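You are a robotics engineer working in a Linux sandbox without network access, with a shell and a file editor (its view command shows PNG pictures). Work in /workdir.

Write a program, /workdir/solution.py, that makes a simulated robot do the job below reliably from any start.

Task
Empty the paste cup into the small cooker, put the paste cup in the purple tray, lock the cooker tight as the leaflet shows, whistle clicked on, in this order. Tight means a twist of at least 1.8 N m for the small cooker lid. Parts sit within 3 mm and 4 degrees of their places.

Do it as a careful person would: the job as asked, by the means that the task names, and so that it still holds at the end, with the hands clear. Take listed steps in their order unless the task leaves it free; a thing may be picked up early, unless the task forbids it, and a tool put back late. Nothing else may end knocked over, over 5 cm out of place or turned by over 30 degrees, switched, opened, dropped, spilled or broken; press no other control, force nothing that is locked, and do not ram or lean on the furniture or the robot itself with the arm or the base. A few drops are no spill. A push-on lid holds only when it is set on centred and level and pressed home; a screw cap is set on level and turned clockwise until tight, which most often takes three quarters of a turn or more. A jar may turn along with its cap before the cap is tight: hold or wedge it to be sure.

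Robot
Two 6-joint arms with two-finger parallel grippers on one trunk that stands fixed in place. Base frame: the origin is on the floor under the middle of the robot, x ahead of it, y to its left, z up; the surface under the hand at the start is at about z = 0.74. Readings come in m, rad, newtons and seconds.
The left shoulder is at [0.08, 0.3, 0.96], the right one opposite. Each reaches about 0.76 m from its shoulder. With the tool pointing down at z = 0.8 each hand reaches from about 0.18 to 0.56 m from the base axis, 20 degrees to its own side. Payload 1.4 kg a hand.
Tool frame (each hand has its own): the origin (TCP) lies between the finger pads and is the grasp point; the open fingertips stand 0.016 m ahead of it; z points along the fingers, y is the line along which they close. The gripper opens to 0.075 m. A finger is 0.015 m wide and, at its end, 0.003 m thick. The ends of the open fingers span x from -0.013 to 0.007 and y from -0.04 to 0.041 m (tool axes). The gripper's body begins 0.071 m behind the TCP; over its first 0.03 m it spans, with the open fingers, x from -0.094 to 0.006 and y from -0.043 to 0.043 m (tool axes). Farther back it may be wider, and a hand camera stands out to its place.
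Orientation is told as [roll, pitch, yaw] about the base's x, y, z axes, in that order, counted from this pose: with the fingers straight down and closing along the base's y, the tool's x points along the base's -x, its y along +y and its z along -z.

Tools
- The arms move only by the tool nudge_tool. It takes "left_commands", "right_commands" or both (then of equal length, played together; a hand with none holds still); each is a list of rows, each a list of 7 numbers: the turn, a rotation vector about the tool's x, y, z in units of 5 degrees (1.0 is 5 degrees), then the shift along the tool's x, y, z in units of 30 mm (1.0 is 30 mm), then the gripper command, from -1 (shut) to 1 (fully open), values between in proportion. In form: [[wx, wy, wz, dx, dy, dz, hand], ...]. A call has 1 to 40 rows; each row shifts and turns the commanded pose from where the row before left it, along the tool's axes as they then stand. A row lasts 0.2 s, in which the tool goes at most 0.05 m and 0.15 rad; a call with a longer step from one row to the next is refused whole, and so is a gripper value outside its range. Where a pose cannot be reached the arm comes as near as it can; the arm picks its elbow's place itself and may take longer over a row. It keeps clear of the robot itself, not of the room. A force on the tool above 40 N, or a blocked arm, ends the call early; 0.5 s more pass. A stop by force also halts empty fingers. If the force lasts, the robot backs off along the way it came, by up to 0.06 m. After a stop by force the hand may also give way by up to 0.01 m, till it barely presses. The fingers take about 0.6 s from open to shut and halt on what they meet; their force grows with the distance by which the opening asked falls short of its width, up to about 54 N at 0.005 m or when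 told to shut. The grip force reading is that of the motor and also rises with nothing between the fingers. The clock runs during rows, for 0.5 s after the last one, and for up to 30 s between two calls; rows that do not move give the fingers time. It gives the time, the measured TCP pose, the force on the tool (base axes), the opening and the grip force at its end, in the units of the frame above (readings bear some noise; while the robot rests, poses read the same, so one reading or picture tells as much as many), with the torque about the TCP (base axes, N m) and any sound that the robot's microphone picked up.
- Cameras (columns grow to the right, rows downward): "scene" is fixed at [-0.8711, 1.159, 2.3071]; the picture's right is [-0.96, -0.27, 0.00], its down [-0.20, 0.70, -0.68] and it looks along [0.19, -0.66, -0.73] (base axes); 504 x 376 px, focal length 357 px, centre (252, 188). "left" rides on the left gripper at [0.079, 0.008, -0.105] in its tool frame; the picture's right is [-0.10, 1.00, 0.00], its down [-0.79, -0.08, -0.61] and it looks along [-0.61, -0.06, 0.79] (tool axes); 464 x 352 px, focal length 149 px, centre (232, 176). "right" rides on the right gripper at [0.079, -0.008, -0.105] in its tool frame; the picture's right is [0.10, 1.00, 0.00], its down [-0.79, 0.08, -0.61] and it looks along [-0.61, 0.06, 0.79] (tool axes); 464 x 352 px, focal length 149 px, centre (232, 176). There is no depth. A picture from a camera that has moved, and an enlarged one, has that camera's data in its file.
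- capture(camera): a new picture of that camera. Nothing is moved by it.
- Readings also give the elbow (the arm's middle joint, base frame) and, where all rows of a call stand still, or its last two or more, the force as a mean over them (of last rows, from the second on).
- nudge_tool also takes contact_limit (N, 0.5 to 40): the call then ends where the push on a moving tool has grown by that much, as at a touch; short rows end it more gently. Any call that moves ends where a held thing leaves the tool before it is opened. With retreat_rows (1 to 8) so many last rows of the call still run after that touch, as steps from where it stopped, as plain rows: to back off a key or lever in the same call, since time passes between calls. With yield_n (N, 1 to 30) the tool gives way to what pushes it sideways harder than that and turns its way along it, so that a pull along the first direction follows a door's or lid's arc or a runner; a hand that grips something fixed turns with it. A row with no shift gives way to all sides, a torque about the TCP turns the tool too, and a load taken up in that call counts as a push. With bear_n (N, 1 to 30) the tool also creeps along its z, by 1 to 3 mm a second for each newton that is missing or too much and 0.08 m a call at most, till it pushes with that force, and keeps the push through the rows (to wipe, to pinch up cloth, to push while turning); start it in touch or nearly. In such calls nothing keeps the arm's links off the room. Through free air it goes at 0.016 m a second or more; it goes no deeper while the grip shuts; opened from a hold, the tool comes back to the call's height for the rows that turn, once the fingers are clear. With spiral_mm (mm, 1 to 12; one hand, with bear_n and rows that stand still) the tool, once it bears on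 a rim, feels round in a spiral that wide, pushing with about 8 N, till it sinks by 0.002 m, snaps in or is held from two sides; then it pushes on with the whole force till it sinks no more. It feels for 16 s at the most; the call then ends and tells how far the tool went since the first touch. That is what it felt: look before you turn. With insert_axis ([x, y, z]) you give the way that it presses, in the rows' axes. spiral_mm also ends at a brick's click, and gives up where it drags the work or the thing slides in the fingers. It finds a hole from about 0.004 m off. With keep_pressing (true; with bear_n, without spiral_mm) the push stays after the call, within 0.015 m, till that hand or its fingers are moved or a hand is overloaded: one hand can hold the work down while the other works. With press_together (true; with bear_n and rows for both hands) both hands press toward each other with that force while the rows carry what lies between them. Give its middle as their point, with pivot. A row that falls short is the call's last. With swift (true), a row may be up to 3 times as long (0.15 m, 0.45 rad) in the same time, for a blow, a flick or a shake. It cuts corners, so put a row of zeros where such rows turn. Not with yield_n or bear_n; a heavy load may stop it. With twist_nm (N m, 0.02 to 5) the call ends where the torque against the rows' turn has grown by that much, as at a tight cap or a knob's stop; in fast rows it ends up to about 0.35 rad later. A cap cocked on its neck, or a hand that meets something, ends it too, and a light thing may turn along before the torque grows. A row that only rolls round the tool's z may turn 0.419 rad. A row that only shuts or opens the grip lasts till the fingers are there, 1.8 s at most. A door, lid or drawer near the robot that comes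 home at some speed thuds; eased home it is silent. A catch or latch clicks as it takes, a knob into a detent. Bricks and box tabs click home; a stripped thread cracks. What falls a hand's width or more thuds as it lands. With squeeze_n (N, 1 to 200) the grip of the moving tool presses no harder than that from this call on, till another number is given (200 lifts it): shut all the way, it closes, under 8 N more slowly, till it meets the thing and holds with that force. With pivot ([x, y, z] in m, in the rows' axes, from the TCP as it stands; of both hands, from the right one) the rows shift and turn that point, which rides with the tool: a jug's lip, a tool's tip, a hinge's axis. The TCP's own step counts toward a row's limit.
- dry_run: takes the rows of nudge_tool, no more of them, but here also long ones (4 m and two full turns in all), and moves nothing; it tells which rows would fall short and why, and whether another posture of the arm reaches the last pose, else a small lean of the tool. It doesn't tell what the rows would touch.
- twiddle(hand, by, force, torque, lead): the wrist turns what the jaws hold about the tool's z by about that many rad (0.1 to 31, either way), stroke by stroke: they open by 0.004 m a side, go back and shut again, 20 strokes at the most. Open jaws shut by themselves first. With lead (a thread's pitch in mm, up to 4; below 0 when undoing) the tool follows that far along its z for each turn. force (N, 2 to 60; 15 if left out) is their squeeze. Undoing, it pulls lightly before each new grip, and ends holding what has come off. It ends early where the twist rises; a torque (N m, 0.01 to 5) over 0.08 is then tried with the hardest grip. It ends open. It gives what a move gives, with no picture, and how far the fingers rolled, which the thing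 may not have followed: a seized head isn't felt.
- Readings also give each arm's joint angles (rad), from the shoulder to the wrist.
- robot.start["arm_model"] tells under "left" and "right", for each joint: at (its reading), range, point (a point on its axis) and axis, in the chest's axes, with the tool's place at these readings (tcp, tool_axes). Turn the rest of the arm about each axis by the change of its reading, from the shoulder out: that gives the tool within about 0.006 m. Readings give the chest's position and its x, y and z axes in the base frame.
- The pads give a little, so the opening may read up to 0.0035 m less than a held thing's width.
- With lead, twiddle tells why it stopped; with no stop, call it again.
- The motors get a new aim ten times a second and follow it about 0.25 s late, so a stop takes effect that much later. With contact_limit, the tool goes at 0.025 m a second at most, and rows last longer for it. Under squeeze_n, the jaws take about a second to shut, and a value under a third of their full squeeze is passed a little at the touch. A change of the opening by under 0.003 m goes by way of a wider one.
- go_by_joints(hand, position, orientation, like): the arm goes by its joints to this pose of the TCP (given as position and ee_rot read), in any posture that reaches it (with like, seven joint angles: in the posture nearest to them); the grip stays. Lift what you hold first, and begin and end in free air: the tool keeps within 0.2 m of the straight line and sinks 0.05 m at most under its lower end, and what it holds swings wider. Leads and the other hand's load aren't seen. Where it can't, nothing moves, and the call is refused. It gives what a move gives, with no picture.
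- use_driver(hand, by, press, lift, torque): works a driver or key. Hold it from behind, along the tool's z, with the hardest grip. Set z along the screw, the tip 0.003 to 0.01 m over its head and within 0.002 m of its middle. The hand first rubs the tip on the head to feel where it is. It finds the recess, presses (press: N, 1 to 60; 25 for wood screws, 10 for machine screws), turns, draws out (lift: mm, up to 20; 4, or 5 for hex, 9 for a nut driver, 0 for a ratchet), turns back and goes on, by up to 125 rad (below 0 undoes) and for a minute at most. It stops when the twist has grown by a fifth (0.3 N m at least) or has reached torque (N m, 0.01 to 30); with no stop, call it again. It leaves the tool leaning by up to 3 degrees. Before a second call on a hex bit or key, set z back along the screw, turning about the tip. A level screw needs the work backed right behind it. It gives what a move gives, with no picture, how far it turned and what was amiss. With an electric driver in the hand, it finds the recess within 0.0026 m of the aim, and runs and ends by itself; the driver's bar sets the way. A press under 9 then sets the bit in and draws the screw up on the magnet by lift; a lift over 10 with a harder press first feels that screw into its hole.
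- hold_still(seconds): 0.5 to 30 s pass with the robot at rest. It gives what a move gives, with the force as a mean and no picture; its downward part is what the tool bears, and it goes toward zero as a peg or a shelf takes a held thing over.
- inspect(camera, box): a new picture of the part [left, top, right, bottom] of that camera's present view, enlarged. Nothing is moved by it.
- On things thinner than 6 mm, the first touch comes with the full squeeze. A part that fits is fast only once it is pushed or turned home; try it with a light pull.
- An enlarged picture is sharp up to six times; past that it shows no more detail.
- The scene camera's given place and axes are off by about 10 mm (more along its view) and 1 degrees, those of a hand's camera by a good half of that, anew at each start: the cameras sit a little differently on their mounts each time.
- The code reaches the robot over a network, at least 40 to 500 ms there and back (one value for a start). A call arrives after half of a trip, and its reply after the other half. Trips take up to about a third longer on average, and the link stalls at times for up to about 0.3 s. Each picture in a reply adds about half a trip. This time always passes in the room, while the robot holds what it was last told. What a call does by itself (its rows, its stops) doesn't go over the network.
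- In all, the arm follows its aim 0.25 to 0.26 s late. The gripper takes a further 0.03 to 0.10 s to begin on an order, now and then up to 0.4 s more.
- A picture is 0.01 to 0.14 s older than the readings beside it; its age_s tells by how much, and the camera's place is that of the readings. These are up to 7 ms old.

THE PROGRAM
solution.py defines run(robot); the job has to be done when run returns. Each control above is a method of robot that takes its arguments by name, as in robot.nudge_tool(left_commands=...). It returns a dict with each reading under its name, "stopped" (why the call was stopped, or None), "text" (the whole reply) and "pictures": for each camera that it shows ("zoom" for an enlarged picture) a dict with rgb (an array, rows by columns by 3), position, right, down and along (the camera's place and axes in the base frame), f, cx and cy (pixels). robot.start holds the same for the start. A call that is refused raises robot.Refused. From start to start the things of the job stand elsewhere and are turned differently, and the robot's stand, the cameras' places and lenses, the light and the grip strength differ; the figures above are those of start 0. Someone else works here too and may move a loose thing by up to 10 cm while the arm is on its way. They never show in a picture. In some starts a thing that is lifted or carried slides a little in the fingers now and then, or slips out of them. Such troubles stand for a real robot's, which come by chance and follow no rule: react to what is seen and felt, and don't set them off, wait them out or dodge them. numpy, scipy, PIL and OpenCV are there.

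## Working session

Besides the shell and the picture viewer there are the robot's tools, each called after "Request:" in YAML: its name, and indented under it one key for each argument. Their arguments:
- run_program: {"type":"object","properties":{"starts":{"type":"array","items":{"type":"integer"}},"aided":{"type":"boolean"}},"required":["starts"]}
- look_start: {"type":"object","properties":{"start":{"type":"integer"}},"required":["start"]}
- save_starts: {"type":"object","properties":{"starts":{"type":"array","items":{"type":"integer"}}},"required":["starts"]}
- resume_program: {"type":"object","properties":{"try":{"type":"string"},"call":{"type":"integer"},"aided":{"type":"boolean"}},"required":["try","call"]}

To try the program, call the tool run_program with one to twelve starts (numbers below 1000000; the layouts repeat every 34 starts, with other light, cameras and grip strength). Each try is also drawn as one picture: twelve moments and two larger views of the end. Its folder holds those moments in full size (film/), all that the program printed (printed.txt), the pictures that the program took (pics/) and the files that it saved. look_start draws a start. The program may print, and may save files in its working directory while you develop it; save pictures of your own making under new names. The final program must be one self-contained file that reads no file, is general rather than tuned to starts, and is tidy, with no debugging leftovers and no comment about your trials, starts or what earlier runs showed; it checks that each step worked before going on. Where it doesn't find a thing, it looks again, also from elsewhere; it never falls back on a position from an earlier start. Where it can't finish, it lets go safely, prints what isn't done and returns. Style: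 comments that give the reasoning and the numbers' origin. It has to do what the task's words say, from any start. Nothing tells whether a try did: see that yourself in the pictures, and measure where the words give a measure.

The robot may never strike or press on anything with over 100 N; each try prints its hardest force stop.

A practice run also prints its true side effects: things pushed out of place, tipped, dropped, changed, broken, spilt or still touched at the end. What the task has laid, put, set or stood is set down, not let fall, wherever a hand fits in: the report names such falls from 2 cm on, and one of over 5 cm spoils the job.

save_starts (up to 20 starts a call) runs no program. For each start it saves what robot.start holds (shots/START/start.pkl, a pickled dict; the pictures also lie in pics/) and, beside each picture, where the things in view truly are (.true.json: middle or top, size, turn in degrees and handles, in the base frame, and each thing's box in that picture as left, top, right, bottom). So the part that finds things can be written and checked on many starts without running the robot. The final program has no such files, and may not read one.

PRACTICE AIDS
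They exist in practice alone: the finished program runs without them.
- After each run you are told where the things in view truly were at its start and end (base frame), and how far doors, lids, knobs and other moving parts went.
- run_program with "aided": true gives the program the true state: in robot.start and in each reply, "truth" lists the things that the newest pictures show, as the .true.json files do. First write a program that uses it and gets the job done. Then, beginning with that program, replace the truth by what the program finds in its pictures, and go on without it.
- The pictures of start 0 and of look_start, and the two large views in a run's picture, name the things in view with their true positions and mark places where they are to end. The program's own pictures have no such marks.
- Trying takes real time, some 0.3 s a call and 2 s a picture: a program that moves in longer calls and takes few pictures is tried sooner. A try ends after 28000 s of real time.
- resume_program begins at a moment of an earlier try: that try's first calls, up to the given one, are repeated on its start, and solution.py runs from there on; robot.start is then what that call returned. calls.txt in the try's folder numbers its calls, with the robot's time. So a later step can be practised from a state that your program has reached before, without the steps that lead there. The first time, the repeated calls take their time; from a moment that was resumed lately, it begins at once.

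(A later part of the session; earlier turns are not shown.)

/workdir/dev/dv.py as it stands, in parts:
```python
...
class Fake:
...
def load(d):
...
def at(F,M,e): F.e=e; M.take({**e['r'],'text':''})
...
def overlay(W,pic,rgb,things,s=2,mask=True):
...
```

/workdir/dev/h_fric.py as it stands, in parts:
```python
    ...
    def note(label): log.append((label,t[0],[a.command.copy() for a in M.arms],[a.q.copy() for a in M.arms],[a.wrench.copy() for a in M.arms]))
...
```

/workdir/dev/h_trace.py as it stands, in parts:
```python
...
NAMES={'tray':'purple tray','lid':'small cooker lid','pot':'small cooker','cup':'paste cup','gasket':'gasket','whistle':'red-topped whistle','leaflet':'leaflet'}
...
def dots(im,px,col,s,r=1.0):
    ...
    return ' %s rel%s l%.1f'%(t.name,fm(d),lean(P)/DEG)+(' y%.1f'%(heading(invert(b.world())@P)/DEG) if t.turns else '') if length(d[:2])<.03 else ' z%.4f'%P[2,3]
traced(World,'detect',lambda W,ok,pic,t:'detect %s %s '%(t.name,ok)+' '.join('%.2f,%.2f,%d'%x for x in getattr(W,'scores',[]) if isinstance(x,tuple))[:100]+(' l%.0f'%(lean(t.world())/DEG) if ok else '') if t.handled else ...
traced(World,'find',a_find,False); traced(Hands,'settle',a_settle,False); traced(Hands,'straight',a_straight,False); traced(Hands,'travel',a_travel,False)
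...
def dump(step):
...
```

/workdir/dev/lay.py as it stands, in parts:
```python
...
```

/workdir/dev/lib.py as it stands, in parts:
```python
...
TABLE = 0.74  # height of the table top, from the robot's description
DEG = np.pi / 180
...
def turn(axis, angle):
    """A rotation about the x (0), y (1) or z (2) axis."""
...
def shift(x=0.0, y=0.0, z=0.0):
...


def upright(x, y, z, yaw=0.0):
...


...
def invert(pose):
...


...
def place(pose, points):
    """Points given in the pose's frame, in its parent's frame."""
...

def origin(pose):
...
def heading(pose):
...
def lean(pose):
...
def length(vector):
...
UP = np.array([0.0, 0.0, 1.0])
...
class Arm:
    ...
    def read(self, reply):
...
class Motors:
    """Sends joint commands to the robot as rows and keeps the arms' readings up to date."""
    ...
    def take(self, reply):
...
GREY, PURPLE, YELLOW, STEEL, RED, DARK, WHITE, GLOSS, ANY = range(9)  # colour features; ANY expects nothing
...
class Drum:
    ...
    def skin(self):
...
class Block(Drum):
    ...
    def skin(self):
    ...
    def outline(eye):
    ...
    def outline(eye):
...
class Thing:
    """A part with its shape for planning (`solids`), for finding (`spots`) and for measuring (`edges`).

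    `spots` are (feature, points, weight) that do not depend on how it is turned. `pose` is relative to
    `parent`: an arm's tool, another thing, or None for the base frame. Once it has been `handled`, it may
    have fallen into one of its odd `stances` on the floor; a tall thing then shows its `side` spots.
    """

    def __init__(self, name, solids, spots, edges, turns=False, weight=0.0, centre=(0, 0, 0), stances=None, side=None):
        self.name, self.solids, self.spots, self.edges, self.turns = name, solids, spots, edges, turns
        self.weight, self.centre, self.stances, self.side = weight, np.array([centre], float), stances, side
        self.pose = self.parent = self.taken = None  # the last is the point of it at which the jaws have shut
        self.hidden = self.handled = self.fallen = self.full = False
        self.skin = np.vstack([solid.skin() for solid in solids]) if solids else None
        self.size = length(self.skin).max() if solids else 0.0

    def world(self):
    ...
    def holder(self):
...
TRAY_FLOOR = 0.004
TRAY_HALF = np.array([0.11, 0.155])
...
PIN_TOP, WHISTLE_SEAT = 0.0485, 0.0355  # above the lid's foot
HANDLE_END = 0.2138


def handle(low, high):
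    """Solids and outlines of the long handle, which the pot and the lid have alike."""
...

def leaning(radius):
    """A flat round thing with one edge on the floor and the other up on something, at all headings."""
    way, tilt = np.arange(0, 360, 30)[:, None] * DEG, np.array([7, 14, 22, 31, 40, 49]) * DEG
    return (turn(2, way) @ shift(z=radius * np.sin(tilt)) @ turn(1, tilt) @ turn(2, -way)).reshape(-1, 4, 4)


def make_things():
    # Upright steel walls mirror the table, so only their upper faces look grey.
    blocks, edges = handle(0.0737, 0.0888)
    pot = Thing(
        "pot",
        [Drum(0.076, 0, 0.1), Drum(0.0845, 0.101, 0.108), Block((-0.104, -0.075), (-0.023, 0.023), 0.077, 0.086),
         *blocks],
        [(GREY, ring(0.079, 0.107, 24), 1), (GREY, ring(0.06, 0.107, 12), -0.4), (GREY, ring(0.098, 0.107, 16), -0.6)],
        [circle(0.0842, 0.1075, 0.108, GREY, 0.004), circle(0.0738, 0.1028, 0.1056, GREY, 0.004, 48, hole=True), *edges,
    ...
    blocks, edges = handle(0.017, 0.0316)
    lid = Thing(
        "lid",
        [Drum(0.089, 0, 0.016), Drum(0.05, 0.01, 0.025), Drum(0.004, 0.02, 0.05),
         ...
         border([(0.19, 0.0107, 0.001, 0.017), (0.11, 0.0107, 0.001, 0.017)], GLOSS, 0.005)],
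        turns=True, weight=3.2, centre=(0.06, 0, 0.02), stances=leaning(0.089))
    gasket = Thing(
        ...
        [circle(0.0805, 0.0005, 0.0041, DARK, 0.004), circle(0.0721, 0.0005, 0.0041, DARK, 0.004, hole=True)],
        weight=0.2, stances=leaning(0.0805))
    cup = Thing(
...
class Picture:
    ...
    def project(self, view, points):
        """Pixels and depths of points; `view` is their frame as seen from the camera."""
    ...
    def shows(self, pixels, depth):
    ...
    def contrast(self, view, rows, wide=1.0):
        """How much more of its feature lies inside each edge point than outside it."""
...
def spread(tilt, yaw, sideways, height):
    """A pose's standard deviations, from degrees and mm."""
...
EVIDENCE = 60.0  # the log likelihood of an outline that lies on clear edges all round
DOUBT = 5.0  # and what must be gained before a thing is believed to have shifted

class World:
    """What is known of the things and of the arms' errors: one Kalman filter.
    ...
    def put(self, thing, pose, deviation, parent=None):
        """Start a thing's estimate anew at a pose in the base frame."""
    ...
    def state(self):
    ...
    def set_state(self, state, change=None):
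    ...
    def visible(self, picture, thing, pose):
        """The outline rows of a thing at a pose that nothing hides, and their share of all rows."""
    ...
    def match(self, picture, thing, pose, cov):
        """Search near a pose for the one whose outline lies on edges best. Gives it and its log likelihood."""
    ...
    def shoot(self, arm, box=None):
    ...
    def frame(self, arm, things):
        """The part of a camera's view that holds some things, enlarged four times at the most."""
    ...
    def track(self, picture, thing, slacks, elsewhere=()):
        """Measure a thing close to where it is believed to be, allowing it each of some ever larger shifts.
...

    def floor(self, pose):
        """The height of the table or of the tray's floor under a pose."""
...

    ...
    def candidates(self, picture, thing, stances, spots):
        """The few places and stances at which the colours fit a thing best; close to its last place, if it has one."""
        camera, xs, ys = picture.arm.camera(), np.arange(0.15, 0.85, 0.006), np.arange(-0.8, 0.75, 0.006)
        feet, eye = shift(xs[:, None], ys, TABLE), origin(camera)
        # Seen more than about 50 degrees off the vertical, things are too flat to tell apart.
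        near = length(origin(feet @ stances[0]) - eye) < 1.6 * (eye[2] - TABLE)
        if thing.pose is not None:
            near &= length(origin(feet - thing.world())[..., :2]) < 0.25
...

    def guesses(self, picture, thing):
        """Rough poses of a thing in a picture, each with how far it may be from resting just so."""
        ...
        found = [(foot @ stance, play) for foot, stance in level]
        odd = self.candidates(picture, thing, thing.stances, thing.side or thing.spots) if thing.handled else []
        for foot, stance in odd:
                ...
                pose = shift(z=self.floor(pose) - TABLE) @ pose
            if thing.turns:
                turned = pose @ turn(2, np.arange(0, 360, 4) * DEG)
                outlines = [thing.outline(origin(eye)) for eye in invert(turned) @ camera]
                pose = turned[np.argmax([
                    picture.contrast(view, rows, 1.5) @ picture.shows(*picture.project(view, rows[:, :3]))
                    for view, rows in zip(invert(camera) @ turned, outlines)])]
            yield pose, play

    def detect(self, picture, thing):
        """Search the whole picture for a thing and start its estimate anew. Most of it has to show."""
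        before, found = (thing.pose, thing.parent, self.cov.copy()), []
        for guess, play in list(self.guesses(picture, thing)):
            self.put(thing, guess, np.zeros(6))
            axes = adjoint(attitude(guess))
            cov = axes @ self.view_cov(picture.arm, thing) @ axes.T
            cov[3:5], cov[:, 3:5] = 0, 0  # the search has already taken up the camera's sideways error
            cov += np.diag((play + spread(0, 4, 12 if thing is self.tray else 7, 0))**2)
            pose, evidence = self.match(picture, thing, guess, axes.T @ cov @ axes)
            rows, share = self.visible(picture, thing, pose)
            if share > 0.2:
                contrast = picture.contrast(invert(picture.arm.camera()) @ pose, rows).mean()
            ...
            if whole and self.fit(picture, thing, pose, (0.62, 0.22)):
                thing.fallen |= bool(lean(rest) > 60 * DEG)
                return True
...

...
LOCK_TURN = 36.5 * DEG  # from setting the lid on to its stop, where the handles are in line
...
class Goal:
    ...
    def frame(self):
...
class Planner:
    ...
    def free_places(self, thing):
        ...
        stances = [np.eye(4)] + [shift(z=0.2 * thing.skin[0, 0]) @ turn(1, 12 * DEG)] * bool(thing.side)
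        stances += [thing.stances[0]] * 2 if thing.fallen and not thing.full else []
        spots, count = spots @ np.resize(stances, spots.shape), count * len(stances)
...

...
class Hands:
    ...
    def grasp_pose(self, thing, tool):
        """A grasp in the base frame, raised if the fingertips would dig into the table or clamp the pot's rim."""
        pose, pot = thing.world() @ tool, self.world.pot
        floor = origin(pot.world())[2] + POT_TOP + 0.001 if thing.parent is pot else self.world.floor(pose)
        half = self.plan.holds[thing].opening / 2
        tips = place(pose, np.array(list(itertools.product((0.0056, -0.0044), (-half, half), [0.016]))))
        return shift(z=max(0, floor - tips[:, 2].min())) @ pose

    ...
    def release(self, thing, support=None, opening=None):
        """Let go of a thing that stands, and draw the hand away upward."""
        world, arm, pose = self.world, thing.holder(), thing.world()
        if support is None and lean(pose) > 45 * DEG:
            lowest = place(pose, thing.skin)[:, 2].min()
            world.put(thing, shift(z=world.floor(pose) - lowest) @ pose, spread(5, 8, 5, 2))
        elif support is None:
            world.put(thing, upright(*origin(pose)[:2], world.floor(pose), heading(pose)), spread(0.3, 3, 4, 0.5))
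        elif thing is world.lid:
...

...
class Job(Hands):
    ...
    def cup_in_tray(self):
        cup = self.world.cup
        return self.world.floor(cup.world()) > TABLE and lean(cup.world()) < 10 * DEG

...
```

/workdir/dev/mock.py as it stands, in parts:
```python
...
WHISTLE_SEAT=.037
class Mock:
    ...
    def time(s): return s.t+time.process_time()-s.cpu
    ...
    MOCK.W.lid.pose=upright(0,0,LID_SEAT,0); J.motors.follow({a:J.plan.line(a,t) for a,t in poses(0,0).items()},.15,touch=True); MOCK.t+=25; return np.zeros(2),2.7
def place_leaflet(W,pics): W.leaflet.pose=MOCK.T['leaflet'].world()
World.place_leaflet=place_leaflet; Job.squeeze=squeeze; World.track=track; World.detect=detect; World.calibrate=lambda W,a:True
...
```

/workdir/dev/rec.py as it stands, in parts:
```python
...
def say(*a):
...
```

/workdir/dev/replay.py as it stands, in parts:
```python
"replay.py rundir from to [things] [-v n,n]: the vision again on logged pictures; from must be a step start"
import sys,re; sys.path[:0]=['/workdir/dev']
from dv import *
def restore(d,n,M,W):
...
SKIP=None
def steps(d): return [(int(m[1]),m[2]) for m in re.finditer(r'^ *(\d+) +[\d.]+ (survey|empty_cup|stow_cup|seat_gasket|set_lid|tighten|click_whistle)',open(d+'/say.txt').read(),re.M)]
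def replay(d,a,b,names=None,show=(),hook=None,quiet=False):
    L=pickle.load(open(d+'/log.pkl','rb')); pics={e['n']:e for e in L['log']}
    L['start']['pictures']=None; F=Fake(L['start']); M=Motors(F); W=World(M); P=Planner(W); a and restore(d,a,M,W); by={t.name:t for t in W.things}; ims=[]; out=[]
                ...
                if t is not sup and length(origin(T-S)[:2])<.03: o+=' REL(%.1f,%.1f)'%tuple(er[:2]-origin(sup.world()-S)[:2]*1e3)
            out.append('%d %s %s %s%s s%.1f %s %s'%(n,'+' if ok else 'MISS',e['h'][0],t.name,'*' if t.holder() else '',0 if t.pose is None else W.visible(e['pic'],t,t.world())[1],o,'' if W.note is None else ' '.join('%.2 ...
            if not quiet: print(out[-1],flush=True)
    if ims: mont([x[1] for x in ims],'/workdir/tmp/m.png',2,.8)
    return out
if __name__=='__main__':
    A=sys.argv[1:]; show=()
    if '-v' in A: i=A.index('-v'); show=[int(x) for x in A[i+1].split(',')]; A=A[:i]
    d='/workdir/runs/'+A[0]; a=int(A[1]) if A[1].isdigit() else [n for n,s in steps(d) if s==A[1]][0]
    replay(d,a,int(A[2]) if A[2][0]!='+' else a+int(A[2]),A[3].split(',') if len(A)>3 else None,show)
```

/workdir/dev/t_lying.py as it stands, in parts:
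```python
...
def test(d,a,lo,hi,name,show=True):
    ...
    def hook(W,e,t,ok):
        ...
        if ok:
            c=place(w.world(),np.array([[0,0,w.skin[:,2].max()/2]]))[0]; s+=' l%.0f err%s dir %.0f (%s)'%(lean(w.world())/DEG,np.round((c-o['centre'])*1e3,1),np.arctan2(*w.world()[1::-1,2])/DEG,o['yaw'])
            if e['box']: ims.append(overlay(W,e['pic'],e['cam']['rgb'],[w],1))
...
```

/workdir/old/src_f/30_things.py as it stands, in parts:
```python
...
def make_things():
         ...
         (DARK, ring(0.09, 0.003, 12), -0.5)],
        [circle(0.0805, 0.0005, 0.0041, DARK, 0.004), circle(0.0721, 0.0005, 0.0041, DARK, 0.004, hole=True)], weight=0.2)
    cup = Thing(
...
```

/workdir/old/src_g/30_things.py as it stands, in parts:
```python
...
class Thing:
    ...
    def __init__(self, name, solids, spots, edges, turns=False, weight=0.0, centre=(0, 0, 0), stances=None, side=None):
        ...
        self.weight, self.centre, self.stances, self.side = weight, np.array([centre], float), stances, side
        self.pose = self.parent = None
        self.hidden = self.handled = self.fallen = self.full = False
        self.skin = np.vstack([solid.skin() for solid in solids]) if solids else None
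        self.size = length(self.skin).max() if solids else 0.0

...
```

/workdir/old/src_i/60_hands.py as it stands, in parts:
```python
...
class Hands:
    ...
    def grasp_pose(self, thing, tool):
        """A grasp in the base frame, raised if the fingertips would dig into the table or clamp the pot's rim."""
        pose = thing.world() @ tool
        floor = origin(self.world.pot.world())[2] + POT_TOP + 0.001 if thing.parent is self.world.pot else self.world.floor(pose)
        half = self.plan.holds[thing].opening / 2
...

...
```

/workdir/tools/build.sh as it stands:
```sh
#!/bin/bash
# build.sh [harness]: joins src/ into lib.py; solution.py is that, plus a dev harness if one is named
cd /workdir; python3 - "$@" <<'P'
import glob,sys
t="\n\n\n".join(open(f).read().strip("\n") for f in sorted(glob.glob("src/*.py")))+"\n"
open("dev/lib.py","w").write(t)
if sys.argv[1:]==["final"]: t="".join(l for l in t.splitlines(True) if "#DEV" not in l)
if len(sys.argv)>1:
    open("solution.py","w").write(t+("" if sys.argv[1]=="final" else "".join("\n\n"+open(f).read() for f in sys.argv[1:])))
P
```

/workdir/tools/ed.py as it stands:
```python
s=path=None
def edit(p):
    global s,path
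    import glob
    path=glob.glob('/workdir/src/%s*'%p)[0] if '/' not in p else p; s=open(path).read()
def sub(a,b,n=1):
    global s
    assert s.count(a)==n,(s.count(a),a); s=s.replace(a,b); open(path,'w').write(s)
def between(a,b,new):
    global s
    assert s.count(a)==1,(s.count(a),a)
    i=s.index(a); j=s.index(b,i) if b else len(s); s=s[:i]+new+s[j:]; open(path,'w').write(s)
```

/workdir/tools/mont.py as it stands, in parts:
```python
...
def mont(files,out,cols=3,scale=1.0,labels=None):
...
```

```bash
cd /workdir; cat > dev/t_fell.py <<'P'
"cases of fallen things from logged runs: yields (tag, W, picture, thing, truth, rgb)"
import sys; sys.path[:0]=['/workdir/dev']
from replay import *
import glob
def cases(pattern,names,most=6):
  for d in sorted(glob.glob('/workdir/runs/'+pattern)):
    text=open(d+'/say.txt').read().splitlines(); L=None; st=steps(d)
    for l in text:
        if ' LOST ' not in l: continue
        n,name=int(l.split()[0]),l.split()[3]
        if name not in names: continue
        if L is None: L=pickle.load(open(d+'/log.pkl','rb')); L['start']['pictures']=None
        F=Fake(L['start']); M=Motors(F); W=World(M); a=max(k for k,s in st if k<=n); restore(d,a,M,W); by={t.name:t for t in W.things}; t=by[name]
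        end=min([int(x.split()[0]) for x in text if re.match(r' *\d+ +[\d.]+ +(pick|TRUTH)',x) and int(x.split()[0])>n]+[999])
        t.handled=True; t.pose=t.parent=None; k=0
        if name=='lid' and W.gasket.pose is not None: W.gasket.hidden=True
        moves=dict(L['moves'])
        for e in L['log']:
            if not a<e['n']<=end: continue
            for m in sorted(moves):
                if m<=e['n']:
                    r=moves.pop(m)
                    if m>a: M.take({**r,'text':''})
            if e['n']<=n or e['box']: continue
            at(F,M,e); pic=W.shoot(M.arms[e['h']=='right'])
            for x in (W.tray,W.cup,W.whistle,W.pot):
                if x is not t and x.pose is not None and W.visible(pic,x,x.world())[1]>.2: W.track(pic,x,[spread(0,.3,.4,0)])
            keep=W.state(),W.cov.copy()
            yield '%s %s %d%s'%(d.split('/')[-1].replace('_start','_'),name[:3],e['n'],e['h'][0]),W,pic,t,e['truth'][NAMES[name]] if NAMES[name] in e['fresh'] else None,e['cam']['rgb']
            t.parent=None; W.set_state(keep[0]); W.cov=keep[1]; k+=1
            if k>=most: break
def middle(t,pose): return place(pose,(t.skin.min(0)+t.skin.max(0))[None]/2)[0]
if __name__=='__main__':
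    ims=[]; A=sys.argv[1:]
    for tag,W,pic,t,o,rgb in cases(A[0],A[1].split(','),int(A[2])):
        W.note=None; t0=time.time(); ok=W.detect(pic,t); s='%s %s '%(tag,'+' if ok else '-')+('true tilt %s'%o['tilt'] if o else 'unseen')
        if ok and o: s+=' l%.0f err%s'%(lean(t.world())/DEG,np.round((middle(t,t.world())-o['centre'])*1e3))+(' BAD' if length(middle(t,t.world())-o['centre'])>.02 else '')
        print(s,' '.join('%.2f,%.2f,%d'%x for x in W.scores),W.note and '| '+' '.join('%.2f/%.2f'%x for x in W.note[0])+' !%d'%W.note[1],'%.1fs'%(time.time()-t0),flush=True)
        im=overlay(W,pic,rgb,[t],1); cv2.putText(im,tag,(3,14),0,.5,(255,255,0),1); ims.append(im)
    pickle.dump(ims,open('/workdir/tmp/fell_%s.pkl'%A[1],'wb')); mont(ims[:24],'/workdir/tmp/m.png',6,.7)
P
cat tools/mont.py; python3 - <<'P'
import sys; sys.path[:0]=['/workdir/dev']
from t_fell import *
ims=[]
for tag,W,pic,t,o,rgb in cases('042*',['lid'],5):
    im=rgb.copy(); cv2.putText(im,tag,(3,14),0,.5,(255,255,0),1); ims.append(im)
mont(ims,'/workdir/tmp/m.png',5,.62); print(len(ims))
P
```

```text
import sys
from PIL import Image, ImageDraw
def mont(files,out,cols=3,scale=1.0,labels=None):
    ims=[Image.open(f).convert('RGB') if isinstance(f,str) else Image.fromarray(f) for f in files]
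    w=int(max(i.width for i in ims)*scale);h=int(max(i.height for i in ims)*scale)
    rows=(len(ims)+cols-1)//cols
    M=Image.new('RGB',(w*cols,h*rows))
    for k,i in enumerate(ims):
        i=i.resize((int(i.width*scale),int(i.height*scale)),Image.LANCZOS)
        lab=labels[k] if labels else (files[k][-28:] if isinstance(files[k],str) else str(k))
        ImageDraw.Draw(i).text((2,2),lab,fill=(255,255,0))
        M.paste(i,((k%cols)*w,(k//cols)*h))
    M.save(out)
if __name__=='__main__':
    mont(sys.argv[4:],sys.argv[1],int(sys.argv[2]),float(sys.argv[3]))
38
```

View /workdir/tmp/m.png

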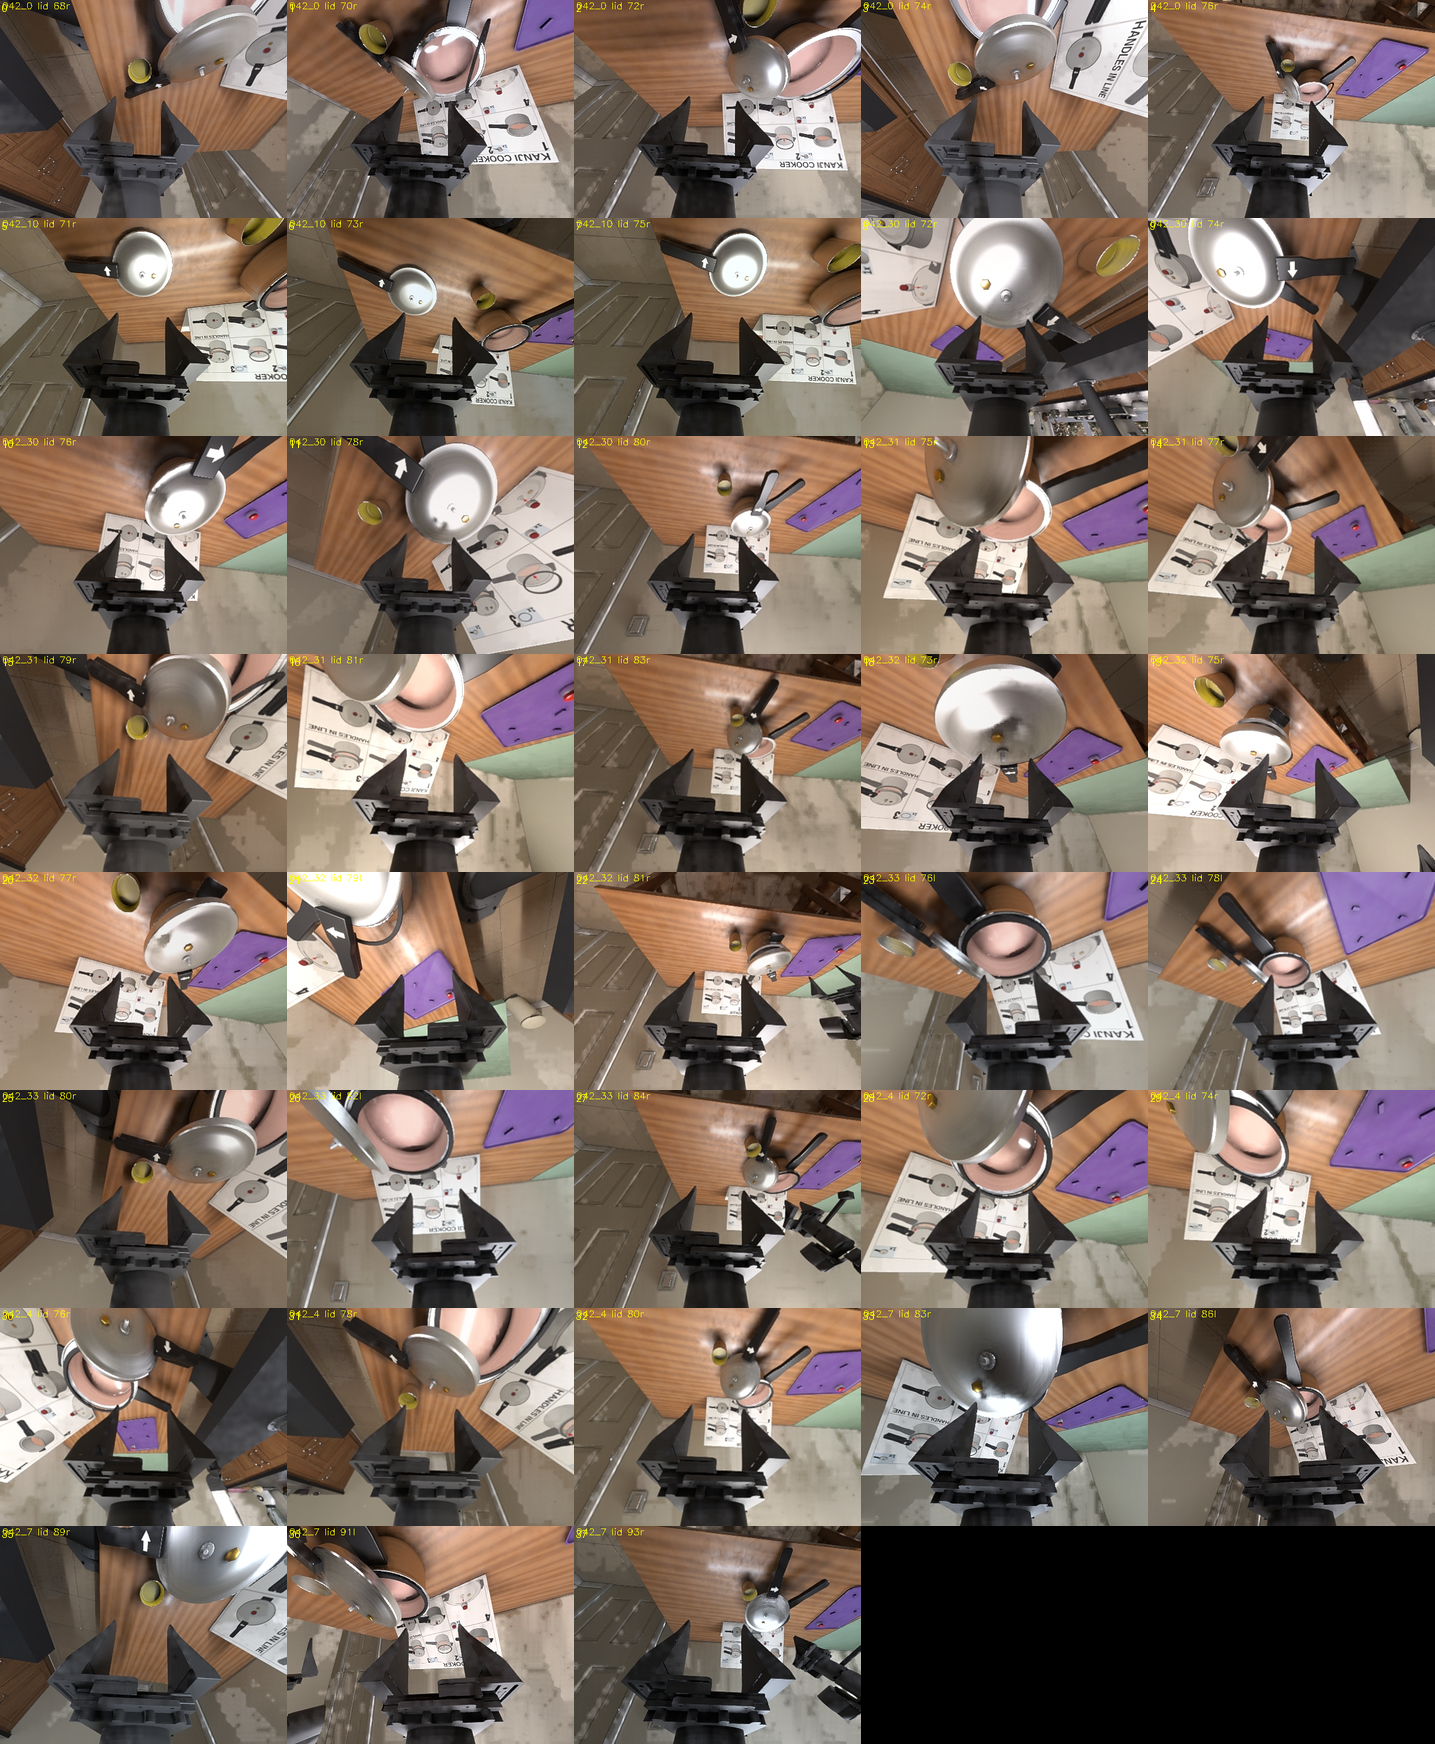

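```bash
cd /workdir; cp -r src old/src_j; PYTHONPATH=tools python3 - <<'P'
from ed import *
edit('30')
between('def leaning(radius):','def make_things():','')
sub(', stances=leaning(0.089))',')')
sub('weight=0.2, stances=leaning(0.0805))','weight=0.2)')
sub('''    `parent`: an arm's tool, another thing, or None for the base frame. Once it has been `handled`, it may
    have fallen into one of its odd `stances` on the floor; a tall thing then shows its `side` spots.
''','''    `parent`: an arm's tool, another thing, or None for the base frame. Once it has been `handled`, it may
    have fallen; a tall thing may then lie in one of its odd `stances` and show its `side` spots.
''')
sub('''        self.pose = self.parent = self.taken = None  # the last is the point of it at which the jaws have shut
''','''        self.pose = self.parent = None
        self.taken = self.lost = None  # the point of it at which the jaws have shut, and its pose when it left them
''')
sub('''HANDLE_END = 0.2138
''','''HANDLE_END = 0.2138
# The cooker as a floor for what falls on it: heights at some radii, without its lid and with it.
COOKER_RADII, OPEN_TOP, SHUT_TOP = (0.045, 0.07, 0.087, 0.094), (0.085, 0.109, 0.109, 0), (0.122, 0.118, 0.114, 0)
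''')
edit('40')
between('    def floor(self, pose):','    def place_leaflet','''    def in_tray(self, points):
        local = (points - origin(self.tray.world())) @ self.tray.world()[:3, :2]
        return (abs(local) < TRAY_HALF).all(-1)

    def floor(self, points):
        """The height of what lies under some points: the table, the tray's floor or the cooker."""
        height = np.full(points.shape[:-1], TABLE)
        if self.tray.pose is not None:
            height += TRAY_FLOOR * self.in_tray(points)
        if self.pot.pose is not None:
            out = length((points - origin(self.pot.world()))[..., :2])
            height += np.interp(out, COOKER_RADII, SHUT_TOP if self.pot.parent is self.lid else OPEN_TOP)
        return height

''')
sub('''        feet, eye = shift(xs[:, None], ys, TABLE), origin(camera)
''','''        feet, eye = shift(xs[:, None], ys, TABLE), origin(camera)
        if thing.side:
            feet[..., 2, 3] = self.floor(origin(feet))
''')
sub('''    def guesses(self, picture, thing):''','''    def tumbled(self, picture, thing):
        """The few poses at which a flat thing that has fallen fits best.

        It lies within some 10 cm of where it was, turned little but tilted any way, and rests on what is under
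        it. Many random poses are improved by ever smaller random steps, and the worse are dropped each time.
        """
        last, camera = thing.lost if thing.pose is None else thing.world(), invert(picture.arm.camera())
        rows, skin = thing.outline(UP)[::3], thing.skin[::2]
        steps = np.array([0.05, 0.05, 0.5, 0.5, 0.3 * thing.turns])  # m along x and y, rad about x, y and z
        tries = np.r_[origin(last)[:2], 0, 0, heading(last)][None]
        for count, keep, scatter, wide in ROUNDS:
            tries = tries[:, None] + scatter * steps * self.random.normal(size=(len(tries), count, 5))
            x, y, roll, pitch, yaw = tries.reshape(-1, 5).T
            poses = shift(x, y) @ turn(0, roll) @ turn(1, pitch) @ turn(2, yaw)
            points = place(poses, skin)
            poses[:, 2, 3] = (self.floor(points) - points[..., 2]).max(1)
            views = camera @ poses
            shown = picture.shows(*picture.project(views, rows[:, :3]))
            scores = (picture.contrast(views, rows, wide if thing.turns else 1) * shown).mean(1)
            best = scores.reshape(-1, min(count, 40)).argmax(1) + np.arange(0, len(scores), min(count, 40))
            best = best[np.argsort(-scores[best])[:keep]]
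            tries = tries.reshape(-1, 5)[best]
        found = []
        self.tops = scores[best]  #DEV
        for pose in poses[best]:
            if all(length(place(pose - better, skin)).max() > 0.025 for better in found):
                found.append(pose)
        return found[:4]

    def guesses(self, picture, thing):''')
between('''        odd = self.candidates(picture, thing, thing.stances''','''    def detect(self''','''        if thing.turns:
            found = [(self.best_heading(picture, thing, pose), play) for pose, play in found]
        if thing.handled and thing.side:
            # The colours tell its heading poorly, and it may rest on its body or tip toward its top.
            for foot, stance in self.candidates(picture, thing, thing.stances, thing.side):
                found += [(foot @ turn(2, yaw * DEG) @ stance, spread(5, 12, 4, 2)) for yaw in (0, 35, -35, 180)]
        elif thing.handled:
            found += [(pose, spread(5, 0, 0, 9)) for pose in self.tumbled(picture, thing)]
        if thing.handled and thing is self.whistle:  # it may have dropped onto the pin
            found.append((self.lid.world() @ shift(z=WHISTLE_SEAT + 0.002), spread(2, 0, 0, 2)))
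        return found

    def best_heading(self, picture, thing, pose):
        camera, turned = picture.arm.camera(), pose @ turn(2, np.arange(0, 360, 4) * DEG)
        outlines = [thing.outline(origin(eye)) for eye in invert(turned) @ camera]
        return turned[np.argmax([
            picture.contrast(view, rows, 1.5) @ picture.shows(*picture.project(view, rows[:, :3]))
            for view, rows in zip(invert(camera) @ turned, outlines)])]

''')
sub('in list(self.guesses(picture, thing)):','in self.guesses(picture, thing):')
sub('''thing.fallen |= bool(lean(rest) > 60 * DEG)''','''thing.fallen |= bool(lean(rest) > 15 * DEG or thing.handled and rest[2, 3] > TABLE + 0.05)''')
sub('''DOUBT = 5.0''','''ROUNDS = [(40000, 400, 1, 2), (30, 200, 0.2, 2), (30, 100, 0.12, 1.6), (40, 50, 0.08, 1.3), (40, 30, 0.05, 1), (40, 30, 0.03, 1)]
DOUBT = 5.0''')
edit('50')
sub('if thing.fallen and not thing.full else []','if thing.side and thing.fallen and not thing.full else []')
edit('60')
between('''        pose, pot = thing.world() @ tool, self.world.pot''','''        half = self.plan''','''        pose = thing.world() @ tool
''')
sub('max(0, floor - tips[:, 2].min())','max(0, self.world.floor(origin(pose)) - tips[:, 2].min())')
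sub('''        world, arm, pose = self.world, thing.holder(), thing.world()
        if support is None and''','''        world, arm, pose = self.world, thing.holder(), thing.world()
        floor = world.floor(origin(pose))
        if support is None and''')
sub('''            lowest = place(pose, thing.skin)[:, 2].min()
            world.put(thing, shift(z=world.floor(pose) - lowest) @ pose, spread(5, 8, 5, 2))
''','''            world.put(thing, shift(z=floor - place(pose, thing.skin)[:, 2].min()) @ pose, spread(5, 8, 5, 2))
''')
sub('world.floor(pose), heading(pose))','floor, heading(pose))')
edit('70')
sub('return self.world.floor(cup.world()) > TABLE and lean','return self.world.in_tray(origin(cup.world())) and lean')
edit('/workdir/dev/t_fell.py')
sub('''t.handled=True; t.pose=t.parent=None; k=0''','''t.handled=True; t.lost=upright(*eval(l.split()[4]),heading(W.pot.world())+LOCK_TURN if length(np.array(eval(l.split()[4]))-origin(W.pot.world()))<.25 else heading(t.world())); t.pose=t.parent=None; k=0''')
P
grep -n "floor(" src/*.py dev/mock.py | cut -c1-150; tools/build.sh; python3 dev/t_fell.py '042*' lid 5
```

```text
src/40_vision.py:351:    def floor(self, points):
src/40_vision.py:374:            feet[..., 2, 3] = self.floor(origin(feet))
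src/40_vision.py:408:            poses[:, 2, 3] = (self.floor(points) - points[..., 2]).max(1)
src/60_hands.py:166:        return shift(z=max(0, self.world.floor(origin(pose)) - tips[:, 2].min())) @ pose
src/60_hands.py:285:        floor = world.floor(origin(pose))
dev/mock.py:20:        return None,W.floor(p)
dev/mock.py:26:            if .04<length(d)<.1 and s.P.room_at(v,p[None])[0]>0.01 and s.W.floor(p)==s.W.floor(v.pose) and p[0,3]<s.W.area[1][0]+0.02:
dev/mock.py:43:                            p=upright(*(origin(held.world())[:2]+s.rng.normal(size=2)*.06),TABLE,s.rng.uniform(0,7)); p[2,3]=W.floor(p)
042_0 lid 68r - true tilt 45 0.09,0.22,0 0.09,0.17,0 0.17,0.28,0 0.27,0.56,40 0.29,0.53,27 0.17,0.53,35 0.39,0.64,44 | 0.26/0.20 0.75/0.90 !2 5.9s
042_0 lid 70r - true tilt 45 0.16,0.22,0 0.14,0.29,0 0.22,0.27,0 0.24,0.56,56 0.22,0.41,21 0.22,0.44,40 0.24,0.50,73 | 0.28/0.11 0.56/0.97 !2 5.6s
042_0 lid 72r - true tilt 45 0.10,0.23,0 0.14,0.20,0 0.09,0.15,0 0.22,0.37,92 0.15,0.31,24 0.19,0.41,20 0.27,0.37,49 | 0.44/0.19 0.72/0.59 !0 5.5s
042_0 lid 74r - true tilt 45 0.20,0.39,0 0.11,0.20,0 0.10,0.31,0 0.26,0.59,31 0.24,0.63,23 0.29,0.61,24 0.20,0.36,38 | 0.29/0.23 0.69/1.01 !0 5.5s
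042_0 lid 76r - true tilt 45 0.23,0.30,0 0.19,0.22,0 0.00,0.28,0 0.38,0.42,39 0.22,0.36,45 0.31,0.44,14 0.21,0.31,17 | 0.45/0.10 1.00/0.92 !1 5.3s
042_10 lid 71r + true tilt 0 l0 err[ 6. -1. -0.] 0.66,0.78,0 0.41,0.50,6 0.42,0.52,7 0.43,0.54,6 0.47,0.56,4 | 0.93/0.96 0.86/0.54 !0 4.7s
042_10 lid 73r + true tilt 0 l0 err[ 5. -1.  0.] 0.69,0.72,0 0.43,0.45,5 0.39,0.44,5 0.42,0.45,5 0.41,0.44,5 | 0.98/0.88 0.86/0.52 !0 4.8s
042_10 lid 75r + true tilt 0 l0 err[ 5. -1.  0.] 0.67,0.69,0 0.38,0.47,7 0.34,0.46,14 0.44,0.44,6 0.36,0.46,11 | 1.00/0.78 0.86/0.56 !2 4.8s
042_30 lid 72r + true tilt 0 l1 err[ 4.  1. -1.] 0.22,0.42,0 0.19,0.59,0 0.19,0.21,0 0.65,0.85,4 0.64,0.86,8 0.60,0.85,10 | 1.00/1.07 0.78/0.65 !1 5.3s
042_30 lid 74r + true tilt 0 l0 err[4. 1. 0.] 0.07,0.23,0 0.21,0.29,0 0.39,0.70,0 0.29,0.64,22 0.63,0.78,4 0.60,0.79,5 0.29,0.65,27 | 1.00/0.57 0.94/1.03 !1 5.5s
042_30 lid 76r - true tilt 0 0.22,0.59,0 0.09,0.13,0 0.26,0.56,58 0.49,0.66,4 0.55,0.72,6 0.17,0.40,54 None 5.3s
042_30 lid 78r + true tilt 0 l1 err[ 3. -2. -3.] 0.23,0.54,0 0.18,0.32,0 0.15,0.39,0 0.71,0.90,3 0.68,0.91,6 0.67,0.90,12 0.57,0.90,14 | 0.89/0.81 0.94/1.24 !0 5.5s
042_30 lid 80r - true tilt 0 0.14,0.21,0 0.43,0.60,0 0.24,0.55,43 0.32,0.48,10 0.31,0.56,22 0.30,0.51,25 None 5.2s
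042_31 lid 75r - true tilt 52 0.13,0.29,0 0.06,0.14,0 0.11,0.29,0 0.22,0.52,41 0.21,0.36,49 0.16,0.47,57 0.24,0.53,56 | 0.21/0.16 0.62/1.11 !2 5.4s
042_31 lid 77r - true tilt 52 0.09,0.18,0 0.04,0.09,0 0.17,0.38,0 0.23,0.64,53 0.34,0.65,64 0.37,0.55,33 0.25,0.55,42 | 0.37/0.52 0.83/0.92 !1 5.4s
042_31 lid 79r - true tilt 52 0.12,0.24,0 0.16,0.31,0 0.07,0.14,0 0.22,0.43,12 0.22,0.42,6 0.19,0.49,34 0.25,0.52,21 | 0.36/0.20 0.54/0.96 !1 5.3s
042_31 lid 81r - true tilt 52 0.10,0.32,0 0.13,0.24,19 0.22,0.36,35 0.18,0.42,51 0.17,0.30,17 | 0.30/0.41 0.47/0.52 !0 5.1s
042_31 lid 83r - true tilt 52 0.20,0.36,0 0.27,0.43,0 0.17,0.25,0 0.37,0.60,43 0.25,0.58,30 0.37,0.61,37 0.28,0.49,31 | 0.41/0.28 0.86/1.08 !2 5.3s
042_32 lid 73r + true tilt 13 l13 err[-1. -1.  0.] 0.16,0.40,0 0.22,0.45,0 0.20,0.43,0 0.76,0.92,14 | 0.95/0.82 0.95/1.08 !0 5.0s
042_32 lid 75r + true tilt 13 l14 err[-4.  0.  5.] 0.58,0.61,0 0.00,0.21,0 0.32,0.40,0 0.55,0.69,14 0.49,0.69,11 | 0.78/0.66 0.86/0.75 !0 5.0s
042_32 lid 77r + true tilt 13 l13 err[ 0.  1. -0.] 0.20,0.53,0 0.32,0.59,0 0.19,0.45,0 0.70,0.95,15 | 0.86/0.88 0.96/1.17 !1 5.0s
042_32 lid 79l + true tilt 13 l15 err[-4.  4.  6.] 0.12,0.18,0 0.31,0.53,0 0.59,0.77,16 0.35,0.62,39 0.33,0.65,48 0.34,0.57,38 | 0.74/0.96 0.98/0.72 !0 4.9s
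042_32 lid 81r + true tilt 13 l13 err[ 4.  3. -3.] 0.49,0.31,0 0.50,0.62,0 0.13,0.19,0 0.65,0.75,13 0.67,0.75,13 | 0.90/0.68 0.97/0.92 !2 5.1s
042_33 lid 76l - true tilt 46 0.10,0.17,0 0.17,0.29,0 0.15,0.35,0 0.19,0.36,46 0.19,0.43,32 0.24,0.49,25 0.22,0.61,52 None 5.4s
042_33 lid 78l - true tilt 46 0.08,0.14,0 0.00,0.36,0 0.14,0.35,0 0.21,0.29,32 0.19,0.36,43 0.17,0.23,34 0.19,0.40,39 | 0.29/0.10 0.57/0.76 !2 5.3s
042_33 lid 80r - true tilt 46 0.15,0.28,0 0.20,0.42,0 0.11,0.24,0 0.18,0.54,12 0.20,0.57,8 0.24,0.55,16 0.21,0.47,10 | 0.44/0.38 0.45/0.77 !0 5.4s
042_33 lid 82l - true tilt 46 0.12,0.24,0 0.11,0.13,0 0.27,0.55,109 0.21,0.41,50 0.20,0.38,19 0.14,0.30,36 None 5.3s
042_33 lid 84r - true tilt 46 0.18,0.34,0 0.12,0.19,0 0.08,0.16,0 0.34,0.58,34 0.33,0.50,46 0.31,0.53,5 0.34,0.38,47 | 0.39/0.18 0.90/1.11 !3 5.4s
042_4 lid 72r - true tilt 49 0.21,0.29,0 0.22,0.58,70 0.22,0.48,59 0.22,0.54,63 0.23,0.51,59 | 0.29/0.39 0.44/0.90 !0 5.4s
042_4 lid 74r - true tilt 49 0.12,0.28,0 0.19,0.50,0 0.24,0.41,26 0.16,0.29,24 0.16,0.38,21 0.19,0.43,29 None 5.4s
042_4 lid 76r - true tilt 49 0.12,0.30,0 0.10,0.24,0 0.18,0.41,0 0.29,0.50,28 0.36,0.60,27 0.34,0.68,51 0.28,0.56,26 None 5.5s
042_4 lid 78r - true tilt 49 0.16,0.50,0 0.27,0.46,33 0.24,0.55,27 0.19,0.55,30 0.22,0.49,21 | 0.27/0.19 0.57/0.94 !2 5.0s
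042_4 lid 80r - true tilt 49 0.17,0.30,0 0.21,0.29,0 0.10,0.16,0 0.38,0.62,46 0.32,0.55,60 0.40,0.57,41 0.40,0.60,31 | 0.32/0.26 0.92/1.16 !0 5.4s
042_7 lid 83r - true tilt 31 0.06,0.18,0 0.15,0.29,0 0.19,0.55,41 0.16,0.49,30 0.17,0.56,43 0.24,0.58,44 None 5.5s
042_7 lid 86l - true tilt 31 0.16,0.31,0 0.24,0.35,0 0.05,0.16,0 0.31,0.56,4 0.31,0.63,13 0.29,0.50,26 0.33,0.53,21 | 0.45/0.46 0.69/0.88 !2 5.5s
042_7 lid 89r - true tilt 31 0.18,0.34,0 0.17,0.31,0 0.07,0.18,0 0.59,0.64,34 0.52,0.67,42 0.62,0.64,27 0.48,0.60,15 None 5.2s
042_7 lid 91l - true tilt 31 0.20,0.38,0 0.00,0.22,0 0.22,0.43,28 0.23,0.48,30 0.22,0.37,21 0.19,0.36,11 | 0.54/0.41 0.68/0.57 !0 5.2s
042_7 lid 93r - true tilt 31 0.09,0.15,0 0.23,0.33,0 0.15,0.19,0 0.35,0.59,68 0.35,0.60,49 0.30,0.40,34 0.34,0.48,38 | 0.52/0.53 0.61/0.81 !8 5.4s/workdir/dev/lib.py:440: RuntimeWarning: divide by zero encountered in scalar divide
  angle = np.arctan2(eye[1], eye[0]) + np.linspace(-0.9, 0.9, count) * np.arccos(min(radius / length(eye[:2]), 1))
```

```bash
cd /workdir; sed -i 's/rows, skin = thing.outline(UP)\[::3\]/rows, skin = thing.outline(UP + 0.01)[::3]/' src/40_vision.py; tools/build.sh; python3 - <<'P'
import sys; sys.path[:0]=['/workdir/dev']
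from t_fell import *
ims=[]
for tag,W,pic,t,o,rgb in cases('042*',['lid'],5):
    if tag.split()[0][4:]+tag.split()[2] not in '068r 074r 3179r 3183r 3380r 3384r 478r 480r'.split(): continue
    ps=W.tumbled(pic,t); im=cv2.resize(rgb,None,fx=2,fy=2,interpolation=cv2.INTER_CUBIC)
    for p,c in zip(ps[:2],((0,255,0),(255,0,255))):
        dots(im,pic.project(invert(pic.arm.camera())@p,t.outline(origin(invert(p)@pic.arm.camera()))[:,:3])[0],c,2)
    g=cv2.resize((pic.features[...,[GREY,GREY,DARK]]*255).astype(np.uint8),None,fx=2,fy=2)
    u=int(np.clip(pic.project(invert(pic.arm.camera()),np.array([o['centre']]))[0][0,0]*2,230,698))
    ims+=[im[:400,u-230:u+230].copy(),g[:400,u-230:u+230].copy()]; print(tag,W.tops[:3])
mont(ims,'/workdir/tmp/m.png',4,1)
P
```

```text
042_0 lid 68r [0.498  0.4931 0.4857]
042_0 lid 74r [0.5005 0.4929 0.4878]
042_31 lid 79r [0.5227 0.5156 0.5061]
042_31 lid 83r [0.6935 0.6692 0.6589]
042_33 lid 80r [0.6021 0.5269 0.5152]
042_33 lid 84r [0.6397 0.5923 0.591 ]
042_4 lid 78r [0.5693 0.5693 0.5688]
042_4 lid 80r [0.6959 0.674  0.5803]
```

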